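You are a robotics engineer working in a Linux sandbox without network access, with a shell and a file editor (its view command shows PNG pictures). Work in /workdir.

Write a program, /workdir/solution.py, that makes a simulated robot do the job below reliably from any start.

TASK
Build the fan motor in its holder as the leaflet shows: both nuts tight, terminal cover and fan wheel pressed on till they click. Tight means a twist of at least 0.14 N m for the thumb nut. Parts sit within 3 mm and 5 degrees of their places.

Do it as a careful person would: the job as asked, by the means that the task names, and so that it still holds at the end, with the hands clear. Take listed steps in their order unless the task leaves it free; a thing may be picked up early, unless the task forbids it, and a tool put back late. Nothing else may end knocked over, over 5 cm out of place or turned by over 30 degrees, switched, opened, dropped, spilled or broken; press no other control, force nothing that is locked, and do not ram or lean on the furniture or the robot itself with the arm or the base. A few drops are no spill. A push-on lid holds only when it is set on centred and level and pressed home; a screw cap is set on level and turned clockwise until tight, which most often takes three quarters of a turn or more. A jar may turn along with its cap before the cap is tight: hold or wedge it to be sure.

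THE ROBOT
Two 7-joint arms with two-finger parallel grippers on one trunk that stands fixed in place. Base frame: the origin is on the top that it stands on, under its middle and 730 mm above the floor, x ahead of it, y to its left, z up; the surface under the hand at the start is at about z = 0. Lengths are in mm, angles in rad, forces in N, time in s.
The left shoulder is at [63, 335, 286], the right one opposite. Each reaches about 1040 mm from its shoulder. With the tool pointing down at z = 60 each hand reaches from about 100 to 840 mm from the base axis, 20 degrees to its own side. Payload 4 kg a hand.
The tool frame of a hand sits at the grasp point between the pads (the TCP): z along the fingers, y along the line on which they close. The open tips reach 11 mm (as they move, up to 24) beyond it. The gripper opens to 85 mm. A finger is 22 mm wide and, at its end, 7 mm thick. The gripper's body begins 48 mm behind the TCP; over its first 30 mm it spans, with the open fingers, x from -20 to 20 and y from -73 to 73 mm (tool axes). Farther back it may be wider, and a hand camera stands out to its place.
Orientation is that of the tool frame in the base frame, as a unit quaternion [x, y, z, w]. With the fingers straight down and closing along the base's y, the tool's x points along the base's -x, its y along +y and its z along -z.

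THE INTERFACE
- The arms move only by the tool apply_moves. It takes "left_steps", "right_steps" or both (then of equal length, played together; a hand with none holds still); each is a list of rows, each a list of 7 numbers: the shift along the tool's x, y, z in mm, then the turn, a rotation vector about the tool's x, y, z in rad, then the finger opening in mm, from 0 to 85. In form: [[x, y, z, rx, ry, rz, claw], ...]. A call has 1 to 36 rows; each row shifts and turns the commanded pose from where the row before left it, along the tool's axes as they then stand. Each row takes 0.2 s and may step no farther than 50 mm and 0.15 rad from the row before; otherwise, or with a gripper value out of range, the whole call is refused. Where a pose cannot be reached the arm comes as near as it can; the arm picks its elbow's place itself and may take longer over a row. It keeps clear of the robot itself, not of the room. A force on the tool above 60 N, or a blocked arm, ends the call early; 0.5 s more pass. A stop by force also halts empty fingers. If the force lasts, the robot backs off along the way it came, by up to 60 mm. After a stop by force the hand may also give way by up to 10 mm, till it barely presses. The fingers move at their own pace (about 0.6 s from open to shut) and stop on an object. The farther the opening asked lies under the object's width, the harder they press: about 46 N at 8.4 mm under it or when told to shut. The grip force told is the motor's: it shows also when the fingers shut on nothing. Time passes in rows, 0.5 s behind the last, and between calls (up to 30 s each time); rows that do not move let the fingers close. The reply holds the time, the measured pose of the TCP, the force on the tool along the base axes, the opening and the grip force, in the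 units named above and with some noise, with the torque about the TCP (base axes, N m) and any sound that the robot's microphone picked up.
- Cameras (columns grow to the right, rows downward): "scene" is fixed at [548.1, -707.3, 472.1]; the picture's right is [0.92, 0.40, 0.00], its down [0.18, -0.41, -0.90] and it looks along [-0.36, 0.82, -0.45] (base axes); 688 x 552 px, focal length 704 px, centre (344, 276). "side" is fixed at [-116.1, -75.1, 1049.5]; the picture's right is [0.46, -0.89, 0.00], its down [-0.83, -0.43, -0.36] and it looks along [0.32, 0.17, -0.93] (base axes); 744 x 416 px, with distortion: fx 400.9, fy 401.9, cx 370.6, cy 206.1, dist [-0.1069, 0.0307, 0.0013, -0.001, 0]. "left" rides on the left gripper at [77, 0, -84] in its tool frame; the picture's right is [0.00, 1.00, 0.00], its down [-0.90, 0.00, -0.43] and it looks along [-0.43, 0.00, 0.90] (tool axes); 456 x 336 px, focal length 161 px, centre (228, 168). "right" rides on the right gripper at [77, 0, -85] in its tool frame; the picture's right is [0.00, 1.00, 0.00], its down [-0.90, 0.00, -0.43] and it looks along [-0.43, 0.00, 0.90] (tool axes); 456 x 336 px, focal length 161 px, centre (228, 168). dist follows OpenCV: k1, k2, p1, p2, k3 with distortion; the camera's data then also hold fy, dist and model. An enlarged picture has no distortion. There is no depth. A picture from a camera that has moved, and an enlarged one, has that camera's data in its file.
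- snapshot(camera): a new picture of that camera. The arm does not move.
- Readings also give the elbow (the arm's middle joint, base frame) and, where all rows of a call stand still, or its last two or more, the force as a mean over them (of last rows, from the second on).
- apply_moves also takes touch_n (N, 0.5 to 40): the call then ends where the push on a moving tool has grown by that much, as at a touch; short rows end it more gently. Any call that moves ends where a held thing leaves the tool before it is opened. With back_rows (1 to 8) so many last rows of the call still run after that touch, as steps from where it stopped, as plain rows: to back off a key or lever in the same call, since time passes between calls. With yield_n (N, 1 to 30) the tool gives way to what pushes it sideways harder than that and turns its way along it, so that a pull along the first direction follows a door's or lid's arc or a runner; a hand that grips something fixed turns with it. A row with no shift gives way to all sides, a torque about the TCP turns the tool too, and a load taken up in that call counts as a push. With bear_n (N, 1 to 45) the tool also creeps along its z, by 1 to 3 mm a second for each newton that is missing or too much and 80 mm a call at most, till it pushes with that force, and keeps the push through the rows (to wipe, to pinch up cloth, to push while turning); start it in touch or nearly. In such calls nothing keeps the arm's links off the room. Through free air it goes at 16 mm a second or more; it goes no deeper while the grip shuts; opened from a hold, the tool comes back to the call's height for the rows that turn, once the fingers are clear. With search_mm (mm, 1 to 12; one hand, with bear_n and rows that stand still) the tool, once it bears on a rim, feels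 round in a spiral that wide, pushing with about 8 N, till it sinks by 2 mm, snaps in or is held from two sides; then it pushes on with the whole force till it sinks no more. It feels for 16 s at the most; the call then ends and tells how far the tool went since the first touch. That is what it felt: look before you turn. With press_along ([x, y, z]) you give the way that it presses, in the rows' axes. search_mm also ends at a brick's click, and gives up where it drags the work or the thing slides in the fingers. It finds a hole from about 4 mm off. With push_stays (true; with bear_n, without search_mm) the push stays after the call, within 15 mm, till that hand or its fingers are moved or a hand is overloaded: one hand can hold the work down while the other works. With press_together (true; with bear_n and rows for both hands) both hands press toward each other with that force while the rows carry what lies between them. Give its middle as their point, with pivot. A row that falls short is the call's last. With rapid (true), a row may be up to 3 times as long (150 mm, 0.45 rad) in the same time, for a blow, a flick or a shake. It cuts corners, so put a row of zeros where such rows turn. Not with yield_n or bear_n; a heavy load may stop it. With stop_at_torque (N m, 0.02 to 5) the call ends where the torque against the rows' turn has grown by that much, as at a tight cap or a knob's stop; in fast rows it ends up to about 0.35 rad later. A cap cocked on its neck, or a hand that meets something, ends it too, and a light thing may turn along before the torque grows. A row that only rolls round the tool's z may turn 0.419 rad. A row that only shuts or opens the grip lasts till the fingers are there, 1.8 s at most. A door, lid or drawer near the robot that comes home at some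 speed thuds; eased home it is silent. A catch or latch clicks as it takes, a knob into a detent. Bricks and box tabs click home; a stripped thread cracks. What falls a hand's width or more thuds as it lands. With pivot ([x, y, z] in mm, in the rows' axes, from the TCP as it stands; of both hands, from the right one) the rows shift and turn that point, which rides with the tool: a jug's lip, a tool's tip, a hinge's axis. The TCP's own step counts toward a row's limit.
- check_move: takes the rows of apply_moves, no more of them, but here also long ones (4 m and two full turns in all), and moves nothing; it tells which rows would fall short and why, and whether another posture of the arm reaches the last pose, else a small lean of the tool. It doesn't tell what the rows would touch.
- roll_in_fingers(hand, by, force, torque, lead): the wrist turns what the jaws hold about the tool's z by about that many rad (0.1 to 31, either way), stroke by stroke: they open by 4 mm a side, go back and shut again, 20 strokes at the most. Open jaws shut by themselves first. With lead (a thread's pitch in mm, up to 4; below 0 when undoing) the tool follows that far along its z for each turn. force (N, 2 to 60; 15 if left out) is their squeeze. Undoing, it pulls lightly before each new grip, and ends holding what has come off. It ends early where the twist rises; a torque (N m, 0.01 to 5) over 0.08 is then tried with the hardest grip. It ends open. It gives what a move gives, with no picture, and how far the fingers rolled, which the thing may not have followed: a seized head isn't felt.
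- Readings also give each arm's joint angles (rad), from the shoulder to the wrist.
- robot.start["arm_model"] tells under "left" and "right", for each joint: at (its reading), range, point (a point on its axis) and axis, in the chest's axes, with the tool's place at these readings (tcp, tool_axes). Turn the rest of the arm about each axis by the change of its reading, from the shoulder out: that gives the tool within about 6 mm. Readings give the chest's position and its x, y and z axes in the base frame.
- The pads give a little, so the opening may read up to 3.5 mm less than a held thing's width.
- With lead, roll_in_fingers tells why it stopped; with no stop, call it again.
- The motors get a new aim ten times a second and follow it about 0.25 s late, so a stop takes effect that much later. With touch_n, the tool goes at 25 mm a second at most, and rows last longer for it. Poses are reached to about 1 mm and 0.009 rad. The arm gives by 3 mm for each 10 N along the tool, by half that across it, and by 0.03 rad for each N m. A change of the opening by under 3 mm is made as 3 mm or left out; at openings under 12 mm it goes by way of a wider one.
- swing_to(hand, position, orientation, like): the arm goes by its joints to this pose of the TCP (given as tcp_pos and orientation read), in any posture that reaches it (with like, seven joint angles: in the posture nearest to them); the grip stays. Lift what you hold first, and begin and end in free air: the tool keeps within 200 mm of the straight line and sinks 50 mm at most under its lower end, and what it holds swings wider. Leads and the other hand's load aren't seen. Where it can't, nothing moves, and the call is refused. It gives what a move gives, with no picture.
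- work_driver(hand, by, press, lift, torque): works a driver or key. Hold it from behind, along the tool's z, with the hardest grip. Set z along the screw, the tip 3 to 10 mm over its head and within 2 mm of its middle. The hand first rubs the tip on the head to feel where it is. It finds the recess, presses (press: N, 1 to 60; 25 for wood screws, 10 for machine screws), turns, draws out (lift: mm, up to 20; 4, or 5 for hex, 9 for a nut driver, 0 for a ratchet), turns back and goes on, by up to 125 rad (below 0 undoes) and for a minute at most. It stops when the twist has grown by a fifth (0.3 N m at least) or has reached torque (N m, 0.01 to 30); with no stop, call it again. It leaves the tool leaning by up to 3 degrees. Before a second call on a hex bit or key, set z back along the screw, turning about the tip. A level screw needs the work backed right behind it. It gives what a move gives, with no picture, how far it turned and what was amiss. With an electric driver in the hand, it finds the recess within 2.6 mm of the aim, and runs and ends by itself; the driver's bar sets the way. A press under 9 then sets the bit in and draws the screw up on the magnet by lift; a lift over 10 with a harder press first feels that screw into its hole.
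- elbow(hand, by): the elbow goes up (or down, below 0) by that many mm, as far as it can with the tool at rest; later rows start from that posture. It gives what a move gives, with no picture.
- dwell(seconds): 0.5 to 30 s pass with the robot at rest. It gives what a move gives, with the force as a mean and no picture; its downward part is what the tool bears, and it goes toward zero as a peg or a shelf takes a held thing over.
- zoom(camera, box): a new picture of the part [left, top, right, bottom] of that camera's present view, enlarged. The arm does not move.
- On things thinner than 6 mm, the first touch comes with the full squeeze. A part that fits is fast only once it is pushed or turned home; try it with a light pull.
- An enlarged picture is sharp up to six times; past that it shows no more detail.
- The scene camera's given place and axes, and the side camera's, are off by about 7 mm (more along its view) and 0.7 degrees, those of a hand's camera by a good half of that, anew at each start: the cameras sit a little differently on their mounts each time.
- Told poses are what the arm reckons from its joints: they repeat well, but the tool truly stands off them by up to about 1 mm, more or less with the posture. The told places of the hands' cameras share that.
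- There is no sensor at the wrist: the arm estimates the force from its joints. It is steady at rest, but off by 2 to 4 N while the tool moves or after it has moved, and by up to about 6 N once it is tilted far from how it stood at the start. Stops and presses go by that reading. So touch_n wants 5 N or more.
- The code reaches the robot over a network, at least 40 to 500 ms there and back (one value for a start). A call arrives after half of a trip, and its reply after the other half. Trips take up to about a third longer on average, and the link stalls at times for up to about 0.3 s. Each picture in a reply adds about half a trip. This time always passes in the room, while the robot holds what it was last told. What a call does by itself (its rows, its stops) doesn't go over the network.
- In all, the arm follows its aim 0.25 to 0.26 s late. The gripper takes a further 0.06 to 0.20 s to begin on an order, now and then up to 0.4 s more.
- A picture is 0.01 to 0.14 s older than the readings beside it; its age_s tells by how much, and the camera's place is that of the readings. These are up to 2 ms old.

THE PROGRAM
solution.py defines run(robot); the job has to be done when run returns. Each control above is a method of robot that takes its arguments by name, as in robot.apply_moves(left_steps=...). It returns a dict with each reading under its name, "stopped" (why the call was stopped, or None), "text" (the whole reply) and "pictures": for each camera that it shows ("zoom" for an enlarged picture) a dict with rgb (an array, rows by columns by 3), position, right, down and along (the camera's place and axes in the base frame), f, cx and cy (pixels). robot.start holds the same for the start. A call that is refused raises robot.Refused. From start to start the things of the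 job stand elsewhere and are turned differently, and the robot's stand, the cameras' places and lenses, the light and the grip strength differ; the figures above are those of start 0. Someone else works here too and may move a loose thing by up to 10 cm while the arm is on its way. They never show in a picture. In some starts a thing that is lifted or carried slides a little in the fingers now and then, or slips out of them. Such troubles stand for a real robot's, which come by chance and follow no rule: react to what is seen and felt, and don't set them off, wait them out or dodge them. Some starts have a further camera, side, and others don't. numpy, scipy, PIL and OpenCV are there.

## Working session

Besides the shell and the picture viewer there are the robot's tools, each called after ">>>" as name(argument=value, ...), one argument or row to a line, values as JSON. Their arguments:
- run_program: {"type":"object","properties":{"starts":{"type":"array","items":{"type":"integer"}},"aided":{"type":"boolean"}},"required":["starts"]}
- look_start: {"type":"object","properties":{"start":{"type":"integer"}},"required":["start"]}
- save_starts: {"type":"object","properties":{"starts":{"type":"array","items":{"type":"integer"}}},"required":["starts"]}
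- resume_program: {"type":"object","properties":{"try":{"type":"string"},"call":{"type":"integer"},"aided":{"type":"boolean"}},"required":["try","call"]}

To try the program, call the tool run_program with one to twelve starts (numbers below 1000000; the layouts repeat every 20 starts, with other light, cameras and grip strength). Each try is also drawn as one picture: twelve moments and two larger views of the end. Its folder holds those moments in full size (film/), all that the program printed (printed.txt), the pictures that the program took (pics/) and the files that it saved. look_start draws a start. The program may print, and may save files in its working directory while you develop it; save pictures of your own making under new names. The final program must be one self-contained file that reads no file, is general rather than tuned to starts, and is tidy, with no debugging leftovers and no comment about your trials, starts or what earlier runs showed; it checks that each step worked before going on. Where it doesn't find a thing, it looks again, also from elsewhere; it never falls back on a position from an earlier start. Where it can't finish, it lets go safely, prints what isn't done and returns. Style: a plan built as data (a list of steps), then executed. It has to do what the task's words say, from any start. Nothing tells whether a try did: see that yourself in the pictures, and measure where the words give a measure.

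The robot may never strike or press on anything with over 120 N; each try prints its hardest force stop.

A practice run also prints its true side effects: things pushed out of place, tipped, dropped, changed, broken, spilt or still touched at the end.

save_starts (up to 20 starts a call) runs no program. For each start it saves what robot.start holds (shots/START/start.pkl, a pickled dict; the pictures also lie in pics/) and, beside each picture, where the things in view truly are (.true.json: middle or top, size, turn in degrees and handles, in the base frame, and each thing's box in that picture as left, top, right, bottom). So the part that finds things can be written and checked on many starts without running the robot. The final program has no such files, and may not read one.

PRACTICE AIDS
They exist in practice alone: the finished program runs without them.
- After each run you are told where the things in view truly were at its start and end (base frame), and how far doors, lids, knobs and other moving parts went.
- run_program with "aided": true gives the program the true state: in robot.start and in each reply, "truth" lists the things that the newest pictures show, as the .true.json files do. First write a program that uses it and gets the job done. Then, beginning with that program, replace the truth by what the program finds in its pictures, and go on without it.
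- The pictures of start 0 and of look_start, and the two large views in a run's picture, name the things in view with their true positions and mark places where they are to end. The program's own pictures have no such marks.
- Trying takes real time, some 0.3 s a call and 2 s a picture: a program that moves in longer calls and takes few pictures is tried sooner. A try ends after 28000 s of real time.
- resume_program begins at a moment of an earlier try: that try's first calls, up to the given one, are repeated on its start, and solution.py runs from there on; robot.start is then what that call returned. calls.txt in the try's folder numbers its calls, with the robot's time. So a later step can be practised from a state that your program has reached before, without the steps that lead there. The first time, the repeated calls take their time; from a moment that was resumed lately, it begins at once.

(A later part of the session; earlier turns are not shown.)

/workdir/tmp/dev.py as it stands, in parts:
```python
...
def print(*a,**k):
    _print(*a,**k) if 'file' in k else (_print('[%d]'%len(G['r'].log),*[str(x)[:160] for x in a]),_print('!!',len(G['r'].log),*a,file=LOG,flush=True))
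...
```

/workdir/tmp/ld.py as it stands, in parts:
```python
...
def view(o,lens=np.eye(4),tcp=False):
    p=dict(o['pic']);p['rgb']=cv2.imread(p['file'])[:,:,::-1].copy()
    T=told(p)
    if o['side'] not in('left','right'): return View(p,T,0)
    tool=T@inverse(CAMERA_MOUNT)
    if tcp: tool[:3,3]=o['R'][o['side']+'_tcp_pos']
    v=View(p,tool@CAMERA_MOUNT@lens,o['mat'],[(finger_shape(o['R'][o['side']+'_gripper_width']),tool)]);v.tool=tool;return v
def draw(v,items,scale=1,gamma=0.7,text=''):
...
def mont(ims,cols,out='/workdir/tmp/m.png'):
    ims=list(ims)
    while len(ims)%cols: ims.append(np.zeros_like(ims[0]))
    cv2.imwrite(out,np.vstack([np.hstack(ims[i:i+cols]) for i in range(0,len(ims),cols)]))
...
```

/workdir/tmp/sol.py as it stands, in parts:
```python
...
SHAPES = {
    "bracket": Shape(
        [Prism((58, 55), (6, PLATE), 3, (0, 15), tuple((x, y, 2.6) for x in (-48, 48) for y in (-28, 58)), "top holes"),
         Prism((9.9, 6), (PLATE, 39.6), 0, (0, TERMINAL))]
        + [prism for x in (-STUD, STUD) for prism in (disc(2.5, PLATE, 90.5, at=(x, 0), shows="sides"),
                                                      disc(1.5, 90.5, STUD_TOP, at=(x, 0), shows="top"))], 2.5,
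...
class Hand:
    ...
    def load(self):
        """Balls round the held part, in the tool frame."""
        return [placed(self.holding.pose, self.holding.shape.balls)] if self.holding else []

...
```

```bash
cd /workdir && cat > tmp/calls.py <<'E'
import sys,pickle,numpy as np
def show(run,a,b):
    d=pickle.load(open(f'runs/{run}/log.pkl','rb'))
    for i,e in list(enumerate(d['log'],1))[a-1:b]:
        r=e.get('reply',{}); kw=e['kw']
        side=kw.get('hand') or kw.get('camera') or ('left' if 'left_steps' in kw else 'right')
        rows=kw.get(side+'_steps')
        tr=[(t['name'].split()[-1],t['centre']) for t in (r.get('truth') or []) if isinstance(t,dict) and len(sys.argv)>4 and sys.argv[4] in t['name']]
        print(i,e['name'],side,len(rows) if rows else '',rows[-1][6] if rows else '','t',r.get('time'),r.get(side+'_tcp_pos'),'w',r.get(side+'_gripper_width'),'g',r.get(side+'_grip_force'),'F',r.get(side+'_wrist_force'),(r.get('stopped') or '')[-70:],r.get('heard') or '',tr or '',e.get('refused',''))
show(sys.argv[1],int(sys.argv[2]),int(sys.argv[3]))
E
python tmp/calls.py 017_start22 160 169 rotor; echo; python tmp/calls.py 017_start24 162 171 rotor; echo; python tmp/calls.py 017_start20 268 276 spacer
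```

```text
160 apply_moves left 2 26.0 t 336.7 [299.3, 211.9, 142.4] w 25.9 g 0.0 F [2.7, -3.7, 1.4]   [('rotor', [297.0, 211.0, 38.0])] 
161 zoom left   t None None w None g None F None   [('rotor', [297.0, 211.0, 38.0])] 
162 apply_moves left 2 26.0 t 337.9 [297.5, 210.9, 106.4] w 25.9 g 0.0 F [1.5, -0.4, 1.2]   [('rotor', [297.0, 211.0, 38.0])] 
163 apply_moves left 14 26.0 t 341.3 [297.3, 211.1, 56.9] w 25.9 g 0.1 F [-0.2, -2.7, 1.4]   [('rotor', [297.0, 211.0, 38.0])] 
164 apply_moves left 3 9.0 t 342.9 [297.2, 211.1, 57.0] w 14.4 g 46.3 F [0.2, -2.5, 1.0]   [('rotor', [297.0, 211.0, 38.0])] 
165 zoom left   t None None w None g None F None   [('rotor', [297.0, 211.0, 38.0])] 
166 apply_moves left 3 9.0 t 344.3 [298.1, 211.4, 69.3] w 14.4 g 46.2 F [0.4, -1.4, -2.3]   [('rotor', [298.0, 212.0, 50.0])] 
167 apply_moves left 3 9.0 t 345.7 [297.2, 210.9, 141.9] w 14.4 g 45.7 F [1.0, -3.3, -2.0]   [('rotor', [297.0, 211.0, 123.0])] 
168 swing_to left   t 347.3 [334.4, 116.6, 156.2] w 8.5 g 0.1 F [1.0, -2.1, 1.3] e held thing left the tool; the commanded pose is now the measured one thud [('rotor', [387.0, 175.0, 15.0])] 
169 swing_to left   t 353.3 [217.4, 214.7, 366.3] w 8.5 g 0.2 F [0.9, -3.4, -1.0]   [('rotor', [396.0, 195.0, 15.0])] 

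162 apply_moves left 2 26.0 t 376.5 [403.4, 444.6, 142.0] w 25.9 g 0.1 F [-1.1, -0.6, 1.1]   [('rotor', [402.0, 446.0, 38.0])] 
163 zoom left   t None None w None g None F None   [('rotor', [402.0, 446.0, 38.0])] 
164 apply_moves left 2 26.0 t 378.0 [403.1, 446.1, 105.7] w 25.9 g 0.1 F [0.7, -0.4, 0.3]   [('rotor', [402.0, 446.0, 38.0])] 
165 apply_moves left 14 26.0 t 381.6 [403.6, 446.4, 56.6] w 25.9 g 0.1 F [-0.1, -0.3, 1.4]   [('rotor', [402.0, 446.0, 38.0])] 
166 apply_moves left 3 9.0 t 383.3 [403.7, 446.3, 56.7] w 14.4 g 30.6 F [-0.1, -0.2, 1.4]   [('rotor', [403.0, 446.0, 38.0])] 
167 zoom left   t None None w None g None F None   [('rotor', [403.0, 446.0, 38.0])] 
168 apply_moves left 3 9.0 t 385.1 [403.2, 446.2, 68.9] w 14.4 g 30.9 F [-0.2, -1.0, 0.0]   [('rotor', [402.0, 446.0, 50.0])] 
169 apply_moves left 3 9.0 t 386.4 [402.8, 446.0, 141.9] w 14.4 g 30.8 F [-0.2, -0.1, -0.6]   [('rotor', [402.0, 445.0, 123.0])] 
170 swing_to left   t 389.6 [413.0, 265.2, 152.5] w 9.0 g 0.0 F [-0.2, -0.2, 0.9] e held thing left the tool; the commanded pose is now the measured one thud [('rotor', [413.0, 233.0, 15.0])] 
171 swing_to left   t 397.1 [217.0, 214.9, 365.8] w 9.0 g 0.1 F [-0.8, 0.0, 0.2]   [('rotor', [413.0, 233.0, 15.0])] 

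268 zoom right   t None None w None g None F None   [('spacer', [339.0, 138.0, 63.0]), ('spacer', [108.0, -1.0, 10.0])] 
269 apply_moves right 3 23.3 t 577.5 [112.5, -1.4, 51.6] w 23.7 g 0.1 F [2.3, -2.2, 0.6]   [('spacer', [339.0, 138.0, 63.0]), ('spacer', [108.0, -1.0, 10.0])] 
270 apply_moves right 6 23.3 t 579.3 [112.4, -1.7, 31.7] w 23.7 g 0.1 F [2.6, -2.8, -0.1]   [('spacer', [339.0, 138.0, 63.0]), ('spacer', [108.0, -1.0, 10.0])] 
271 apply_moves right 3 6.300000000000001 t 580.9 [112.8, -1.1, 32.0] w 12.6 g 46.8 F [2.6, -3.2, -0.5]   [('spacer', [339.0, 138.0, 63.0]), ('spacer', [108.0, -1.0, 10.0])] 
272 zoom right   t None None w None g None F None   [('spacer', [339.0, 138.0, 63.0]), ('spacer', [108.0, -1.0, 10.0])] 
273 apply_moves right 3 6.300000000000001 t 582.2 [113.0, -1.2, 44.0] w 12.6 g 46.9 F [2.7, -1.2, -2.3]   [('spacer', [339.0, 138.0, 63.0]), ('spacer', [108.0, -1.0, 22.0])] 
274 apply_moves right 3 6.300000000000001 t 583.3 [112.6, -1.4, 117.3] w 12.6 g 46.6 F [0.6, -1.3, -2.8]   [('spacer', [339.0, 138.0, 63.0]), ('spacer', [108.0, -2.0, 95.0])] 
275 swing_to right   t 584.9 [170.4, -15.8, 116.9] w 6.3 g 0.0 F [-0.7, 0.6, -1.6] e held thing left the tool; the commanded pose is now the measured one  [('spacer', [339.0, 138.0, 63.0]), ('spacer', [147.0, -8.0, 10.0])] 
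276 apply_moves right 3 6.300000000000001 t 586.0 [169.4, -16.2, 150.0] w 6.3 g 0.1 F [1.0, -0.4, -1.1]   [('spacer', [339.0, 138.0, 63.0]), ('spacer', [147.0, -8.0, 10.0])] 
```

```bash
cd /workdir && for s in 20 21 22 24; do echo == $s; grep -E "watch_held|bear_n|lower|carry_out" runs/017_start$s/trace.txt | sed -E 's/the force on the tool changed by as much as was asked; the//; s/fit watch_held//; s/\{.touch_n.: 12\}//; s/ +/ /g' | cut -c1-150 | awk 'NR<=30' | paste - - | cut -c1-200; done
```

```text
== 20
 bush pic 80 [0.04 0.05 0. ] [-0. 0.1 0. ] sup 0.57 47	 > 83 lower at [-28.3 -0.1 90.7] F [ 2.3 -2. 2.6] w 13.7 
 > 84 lower {'bear_n': 14} at [-25.8 0. 73.1] F [ 2.2 -0.6 3.6] w 15.5 it sank and bears again, or is held from two sides; the com the right tool went	 > 85 lower {'bear_n': 14} at [-27.6 0.7 15.3] F 
 bush pic 148 [0.38 0.18 0.05] [ 0. -0.1 0. ] sup 0.48 47	 > 152 lower at [28.2 0.3 15.3] F [-0.1 -1.9 2.8] w 15.2 
 bridge pic 187 [-0.06 -0.1 0.05] [ 0. -0.3 -0.1] sup 0.66 210	 > 190 lower at [-0.1 0.6 62.9] F [ 1.6 -1.6 1.6] w 21.8 
 > 191 lower {'bear_n': 14} at [-1.2 -1.1 23.5] F [-1.4 -0.8 7. ] w 21.8 the right tool went since the first touch: [-1.4, 0.7, -2.5]	 stator pic 211 [-0.37 0.14 0.43] [ 0. 0.4 -0.1] sup 0.78 279
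 > 215 lower at [-0. -0.4 39.2] F [-1.5 -1.1 -3.3] w 72.2 	 rotor pic 233 [-0.07 0.11 0.02] [ 0. -0.2 0. ] sup 0.78 112
 > 236 lower at [-0. -0.1 24.7] F [-1.5 0.2 1. ] w 14.8 	 spacer pic 254 [-0.27 -0.09 0.03] [ 0. -0.3 0. ] sup 0.68 76
 > 257 lower at [-28.1 -0.2 74.2] F [ 0.2 -2.5 2.4] w 11.8 	 > 258 lower {'bear_n': 14} at [-26.9 0.5 54.2] F [-0.1 -2.3 3.5] w 11.8 it sank and bears again, or is held from two sides; the com the lef
 spacer pic 324 [-0.44 -0.01 0.02] [ 0. -0.1 0. ] sup 0.77 70	 > 327 lower at [28.3 -0.2 53.4] F [-1.7 -0.9 0.2] w 11.8 
 collar pic 345 [-0.13 0.09 0.05] [-0. 0.1 0. ] sup 0.8 106	 > 348 lower at [ 0. 0.3 64.2] F [-1.8 -0.8 1.6] w 14.1 
 strap pic 366 [-0.03 -0.03 0.11] [-0. -0.1 0.1] sup 0.83 158	 > 369 lower at [ 0.3 0.3 73.4] F [-0.6 -1.2 1.5] w 21.8 
 nut pic 387 [0.04 0.01 0.05] [-0. 0.2 0. ] sup 0.64 104	 > 390 lower at [-28.2 0.2 85.9] F [ 0.1 -2.6 0.6] w 21.8 
 > 431 carry_out {} at [-27.9 0.9 117.6] F [-0.5 -1.3 0.7] w 32.6 the twist at the wrist rose to the torque asked for fingers rolled: 0.035 strokes: 2	 nut pic 449 [0.03 0.11 0. ] [-0. 0.3 0. ] sup 0.
 > 452 lower at [28.2 -0.1 86.7] F [-0.8 -2.8 2.4] w 21.8 	 > 493 carry_out {} at [ 28.6 -0.4 116.2] F [-0.9 -0.9 0.8] w 32.6 the twist at the wrist rose to the torque asked for fingers rolled: 0.017 
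 cover pic 510 [-0.11 0.05 -0. ] [-0. 0. 0.1] sup 0.64 46	 > 513 lower at [ 0.1 45.7 69.7] F [-0.5 -3.6 2.8] w 12.9 
== 21
 bush pic 78 [-0.03 0.02 -0.02] [ 0. -0. 0.] sup 0.62 45	 > 82 lower at [-27.8 0.5 15. ] F [ 1. 1.4 -0.6] w 15.6 
 bush pic 147 [-0.16 -0.01 -0.01] [-0. 0. 0.] sup 0.47 57	 > 150 lower at [28.1 -0.4 73.3] F [ 2.2 -0.9 -2.5] w 14.7 
 > 151 lower {'bear_n': 14} at [27.7 -0.2 13.6] F [ 1.1 -1.3 1.7] w 14.7 it sank and bears again, or is held from two sides; the com the left tool wen	 bridge pic 170 [-0.01 0.03 0.1 ] [ 0. -0.2 -0.2]
 > 173 lower at [-0.2 -0.2 65.2] F [ 1.4 0. -1.6] w 75.9 	 > 174 lower {'bear_n': 14} at [ 1.5 -1. 33.6] F [ 0.4 2.2 -0.7] w 75.9 it sank and bears again, or is held from two sides; the com the left t
 > 175 lower {'bear_n': 14} at [-1. -0.8 33.5] F [ 0.7 1.2 -2. ] w 75.9 it sank and bears again, or is held from two sides; the com the left tool went	 stator pic 212 [-0.48 0.27 0.58] [-0. -0.5 0.4] 
 > 216 lower at [-0.1 -0.3 39.7] F [ 1.3 -0.4 -2.7] w 71.9 	 rotor pic 235 [-0.01 0.02 0. ] [ 0. -0.1 0. ] sup 0.88 83
 > 238 lower at [ 0. 0.1 25.1] F [-0.6 0.4 2.6] w 14.3 	 spacer pic 256 [-0.19 0.02 0.07] [-0. -0.1 -0. ] sup 0.53 109
 spacer pic 278 [-0.04 0.08 0.02] [-0. -0.1 -0. ] sup 0.57 90	 > 281 lower at [28.7 -0.1 92.9] F [ 0.2 -1.1 -0.7] w 12.3 
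 > 282 lower {'bear_n': 14} at [26.6 -0.2 54.9] F [0.9 0.1 0.6] w 12.3 it sank and bears again, or is held from two sides; the com the left tool went 	 collar pic 300 [-0.08 0.1 0.05] [-0. 0.1 0. ] su
 > 303 lower at [-0.2 0.2 65. ] F [-0.1 0. -0.4] w 14.3 	 strap pic 322 [-0.09 -0.04 0.07] [-0. -0.1 -0. ] sup 0.62 177
 > 325 lower at [ 0.7 -0.2 74.4] F [ 0.7 -1.7 -0.9] w 22.0 	 nut pic 343 [ 0.03 -0.01 0.02] [ 0. 0.2 -0. ] sup 0.66 105
 > 346 lower at [-28. 0.3 87.1] F [ 0.5 -1.2 0.7] w 22.0 	 > 385 carry_out {} at [-28.5 0.8 116.6] F [ 0.9 0.5 -1. ] w 32.3 the twist at the wrist rose to the torque asked for fingers rolled: 0.0 stro
 nut pic 418 [-0.34 -0.04 0.02] [ 0. 0. -0.] sup 0.56 110	 > 421 lower at [28.1 0.2 86.8] F [-0.5 -0.9 1.4] w 21.6 
 > 463 carry_out {} at [ 28.3 0.3 117.5] F [-0.5 -0.1 0.7] w 32.3 the twist at the wrist rose to the torque asked for fingers rolled: 0.017 strokes: 2	 cover pic 496 [0.06 0.16 0.01] [-0. 0. 0.1] sup 
 > 499 lower at [-0.7 46.1 66. ] F [-0.9 -0.3 1.3] w 12.8 	 > 512 press_home {'bear_n': 22} at [ -0.4 46.2 102.1] F [-3.2 -7.7 21.9] w 0.0 snap 
== 22
 bush pic 79 [-0.12 0.02 0.01] [-0. 0. 0.] sup 0.61 48	 > 82 lower at [-27.9 -0.1 90.2] F [ 0.6 -1.7 3.1] w 14.0 
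 > 83 lower {'bear_n': 14} at [-26.8 -0.6 15. ] F [ 1.8 -0.8 3. ] w 15.7 it sank and bears again, or is held from two sides; the com the right tool we	 bush pic 102 [0.06 0.02 0.02] [ 0. 0. -0.] sup 0
 > 106 lower at [27.3 0.5 14.6] F [ 1. -0.9 2.1] w 14.8 	 bridge pic 125 [-0.13 0. 0.11] [-0. -0.1 -0. ] sup 0.65 225
 > 129 lower at [-0.4 0.4 25.8] F [ 0.1 -2.9 2.4] w 22.0 	 stator pic 148 [-0.16 0.08 0.39] [ 0. -0.1 0.1] sup 0.91 271
 > 152 lower at [ 0.1 -0. 39.8] F [ 0.9 -1.3 -3.7] w 72.0 	
== 24
 bush pic 79 [0.06 0.07 0.01] [ 0. 0. -0.] sup 0.42 49	 > 82 lower at [-28.3 0.3 73.4] F [-1.3 0.2 1.6] w 16.0 
 > 83 lower {'bear_n': 14} at [-26.9 -0.5 15.3] F [-0.6 0.3 2.7] w 16.0 it sank and bears again, or is held from two sides; the com the left tool went	 bush pic 102 [-0.13 0.15 -0. ] [ 0. 0.1 -0. ] su
 > 105 lower at [28.1 0.1 79. ] F [-2. 0.8 2.1] w 15.7 	 > 106 lower {'bear_n': 14} at [27.5 -0.1 73.3] F [-1. 0.9 0.7] w 15.7 it sank and bears again, or is held from two sides; the com the left tool
 > 107 lower {'bear_n': 14} at [26.3 0.6 13.2] F [-1. 0.4 2.4] w 15.7 it sank and bears again, or is held from two sides; the com the left tool went s	 bridge pic 126 [-0.11 0.01 0.1 ] [-0. -0.1 -0.1]
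 > 129 lower at [-0.3 0.3 72.7] F [1.5 0.5 0.3] w 22.1 	 > 130 lower {'bear_n': 14} at [ 0.2 1.5 24.9] F [-1.7 0.2 5.3] w 22.1 the right tool went since the first touch: [1.1, -0.4, -0.8]
 stator pic 150 [-0.3 0.11 0.5 ] [ 0. -0. -0.] sup 0.91 279	 > 154 lower at [-0.1 -0.1 39.7] F [ 0.6 -0.6 -3.7] w 72.0 
```

```bash
cd /workdir && cat > tmp/fitpics.py <<'E'
import sys; sys.path.insert(0,'/workdir/tmp')
from ld import *
def fitpic(run,call,size=(456,336),which=-1,overlay=True):
    run='/workdir/runs/'+run
    d,out=load(run); S=pickle.load(open(run+'/states.pkl','rb'))
    o=[o for o in out if o['call']==call][0]
    v=view(o); fs=[f for f in S['fits'] if f['call']==call]
    items=[]
    if fs and overlay:
        f=fs[which]; v.camera=f['camera']; v.blinds=[(v.blinds[0][0],f['tool'])]
        items=[(SHAPES[f['kind']],f['pose'],[(SHAPES[k],p) for k,p in f['others']])]
    return cv2.resize(draw(v,items,1,0.55,f"{run[-7:]} {call} "+(f"{fs[which]['who']} {fs[which]['support']:.2f}" if fs else '')),size)
if __name__=='__main__':
    a=sys.argv[2:]; mont([fitpic(*x.split(':')[:1],int(x.split(':')[1]),overlay=not x.endswith(':n')) for x in a],int(sys.argv[1]))
E
python tmp/fitpics.py 3 017_start25:73 017_start25:123 017_start25:243 017_start25:283 017_start21:96 017_start20:540
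```

```text
Traceback (most recent call last):
  File "/workdir/tmp/fitpics.py", line 14, in <module>
    a=sys.argv[2:]; mont([fitpic(*x.split(':')[:1],int(x.split(':')[1]),overlay=not x.endswith(':n')) for x in a],int(sys.argv[1]))
                          ~~~~~~^^^^^^^^^^^^^^^^^^^^^^^^^^^^^^^^^^^^^^^^^^^^^^^^^^^^^^^^^^^^^^^^^^^^^
  File "/workdir/tmp/fitpics.py", line 6, in fitpic
    o=[o for o in out if o['call']==call][0]
      ~~~~~~~~~~~~~~~~~~~~~~~~~~~~~~~~~~~^^^
IndexError: list index out of range
```

View /workdir/tmp/m.png

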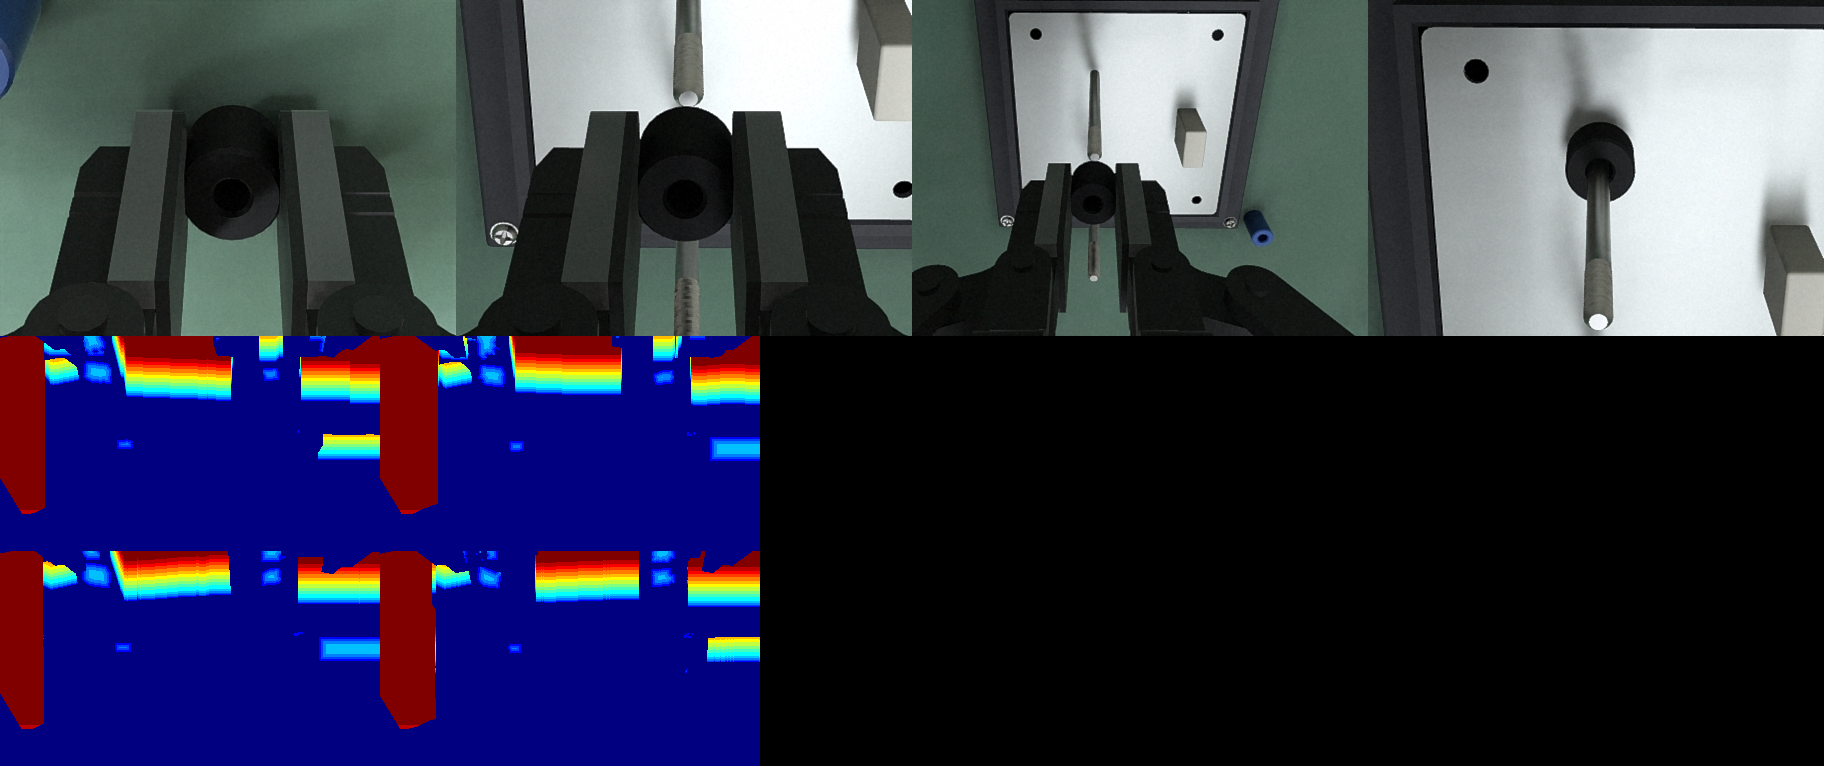

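```bash
cd /workdir && python tmp/fitpics.py 3 017_start25:73 017_start25:123 017_start25:243 017_start25:283 017_start21:96 017_start20:541 && grep -B3 "^!! 541" runs/017_start20/trace.txt
```

```text
   fit watch_held fan pic 534 [-0.09  0.08  0.06] [-0.  -0.1 -0.2] sup 0.83 182
   fit watch_motor pic 535 [-1.08 -0.22  0.23] [0.   0.   0.35] [] sup 0.35 1854
   fit watch_motor pic 541 [0.29 0.15 0.05] [ 0.   0.  -0.1] [] sup 0.28 1117
!! 541 slide on fan: the bracket does not show in its holder
```

View /workdir/tmp/m.png

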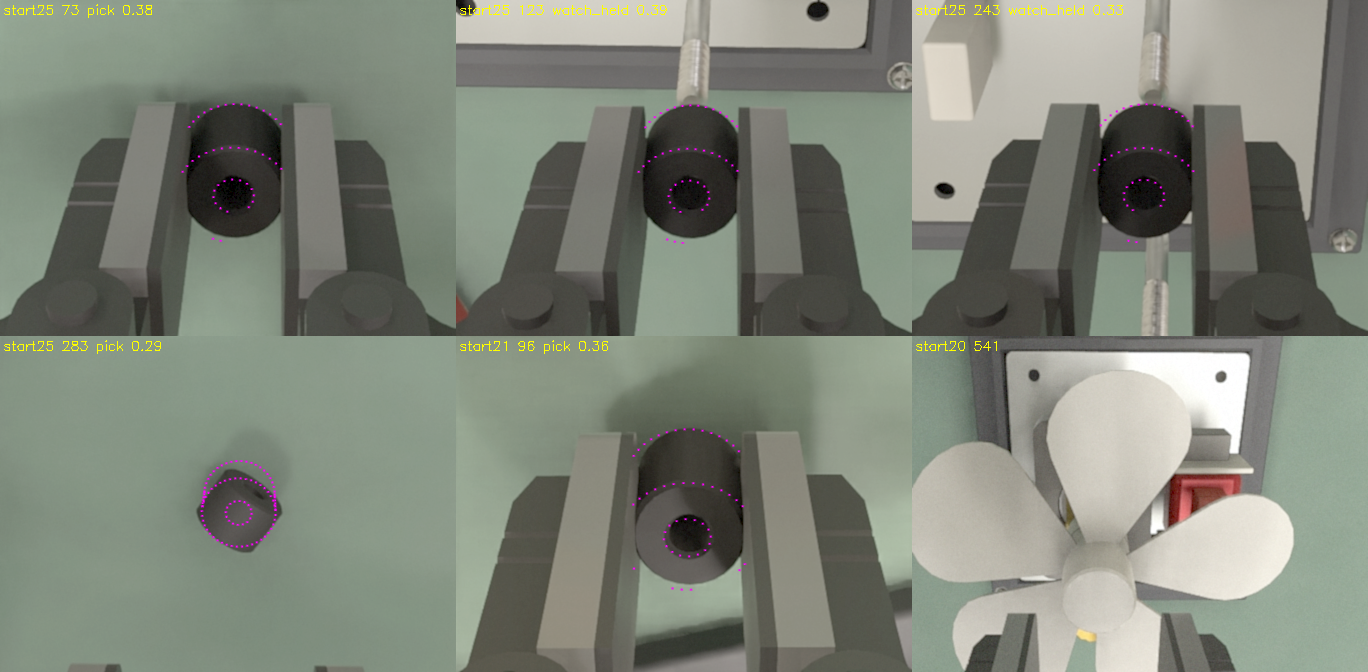

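```bash
cd /workdir
cp -r src tmp/src_ctx4a && python - <<'E'
import sys; sys.path.insert(0,'tmp')
from sol import *
from scipy.spatial import ConvexHull
s=SHAPES['fan']; a=np.linspace(0,2*np.pi,120,endpoint=False)
pts=np.vstack([c[:,:3] for c in s.curves]+[np.column_stack([11*np.cos(a),11*np.sin(a),0*a+z]) for z in (0,47)])
h=ConvexHull(pts); com=np.array([0,0,26.])
for eq,simp in zip(h.equations,h.simplices):
    n=eq[:3]; foot=com-(n@com+eq[3])*n; T=pts[simp]
    w=np.linalg.lstsq(np.vstack([T.T,np.ones(3)]),np.r_[foot,1],rcond=None)[0]
    if w.min()>0: print('down',n.round(3),'tilt',np.degrees(np.arccos(-n[2])).round(1),'az',np.degrees(np.arctan2(n[1],n[0])).round(1),'origin z',-eq[3].round(2),w.round(2))
E
```

```text
down [-0.045  0.522 -0.852] tilt 31.6 az 95.0 origin z 5.76 [0.05 0.91 0.04]
down [ 0.482  0.204 -0.852] tilt 31.6 az 23.0 origin z 5.76 [0.91 0.05 0.04]
down [ 0.343 -0.395 -0.852] tilt 31.6 az -49.0 origin z 5.76 [0.91 0.05 0.04]
down [-0.398 -0.216 -0.891] tilt 26.9 az -151.5 origin z 4.98 [0.17 0.79 0.04]
down [ 0.432 -0.128 -0.893] tilt 26.8 az -16.5 origin z 4.96 [0.61 0.04 0.35]
down [ 0.438 -0.105 -0.893] tilt 26.8 az -13.5 origin z 4.95 [0.54 0.04 0.42]
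down [ 0.444 -0.082 -0.892] tilt 26.8 az -10.5 origin z 4.96 [0.23 0.73 0.04]
down [ 0.235  0.384 -0.893] tilt 26.8 az 58.5 origin z 4.95 [0.54 0.42 0.04]
down [ 0.215  0.397 -0.892] tilt 26.8 az 61.5 origin z 4.96 [0.23 0.73 0.04]
down [ 0.195  0.409 -0.891] tilt 26.9 az 64.5 origin z 4.98 [0.79 0.17 0.04]
down [ 0.295  0.345 -0.891] tilt 27.0 az 49.5 origin z 4.99 [0.88 0.08 0.04]
down [ 0.275  0.359 -0.892] tilt 26.9 az 52.5 origin z 4.97 [0.29 0.67 0.04]
down [ 0.255  0.371 -0.893] tilt 26.8 az 55.5 origin z 4.96 [0.61 0.35 0.04]
down [ 0.083 -0.446 -0.891] tilt 26.9 az -79.5 origin z 4.98 [0.17 0.79 0.04]
down [ 0.449 -0.059 -0.891] tilt 26.9 az -7.5 origin z 4.98 [0.79 0.17 0.04]
down [ 0.419 -0.174 -0.891] tilt 27.0 az -22.5 origin z 4.99 [0.08 0.04 0.88]
down [ 0.426 -0.151 -0.892] tilt 26.9 az -19.5 origin z 4.97 [0.67 0.04 0.29]
down [-0.329  0.312 -0.891] tilt 26.9 az 136.5 origin z 4.98 [0.17 0.04 0.79]
down [-0.036 -0.452 -0.891] tilt 27.0 az -94.5 origin z 4.99 [0.88 0.08 0.04]
down [ 0.012 -0.45  -0.893] tilt 26.8 az -88.5 origin z 4.96 [0.61 0.35 0.04]
down [-0.012 -0.452 -0.892] tilt 26.9 az -91.5 origin z 4.97 [0.29 0.67 0.04]
down [ 0.035 -0.449 -0.893] tilt 26.8 az -85.5 origin z 4.95 [0.54 0.42 0.04]
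down [ 0.059 -0.448 -0.892] tilt 26.8 az -82.5 origin z 4.96 [0.23 0.73 0.04]
down [-0.256  0.373 -0.892] tilt 26.9 az 124.5 origin z 4.97 [0.29 0.67 0.04]
down [-0.237  0.387 -0.891] tilt 27.0 az 121.5 origin z 4.99 [0.88 0.08 0.04]
down [-0.311  0.327 -0.892] tilt 26.8 az 133.5 origin z 4.96 [0.04 0.73 0.23]
down [-0.51   0.118 -0.852] tilt 31.6 az 167.0 origin z 5.76 [0.91 0.05 0.04]
down [-0.27  -0.449 -0.852] tilt 31.6 az -121.0 origin z 5.76 [0.91 0.04 0.05]
down [-0.407 -0.194 -0.892] tilt 26.8 az -154.5 origin z 4.96 [0.23 0.73 0.04]
down [-0.441 -0.106 -0.891] tilt 27.0 az -166.5 origin z 4.99 [0.08 0.04 0.88]
down [-0.433 -0.128 -0.892] tilt 26.9 az -163.5 origin z 4.97 [0.67 0.29 0.04]
down [-0.293  0.342 -0.893] tilt 26.8 az 130.5 origin z 4.95 [0.42 0.04 0.54]
down [-0.274  0.358 -0.893] tilt 26.8 az 127.5 origin z 4.96 [0.35 0.04 0.61]
down [-0.425 -0.15  -0.893] tilt 26.8 az -160.5 origin z 4.96 [0.35 0.61 0.04]
down [-0.416 -0.172 -0.893] tilt 26.8 az -157.5 origin z 4.95 [0.42 0.54 0.04]
down [ 0. -0.  1.] tilt 180.0 az -0.0 origin z 47.0 [0.5 0.5 0. ]
down [ 0. -0. -1.] tilt 0.0 az -0.0 origin z -0.0 [0.5 0.5 0. ]
```

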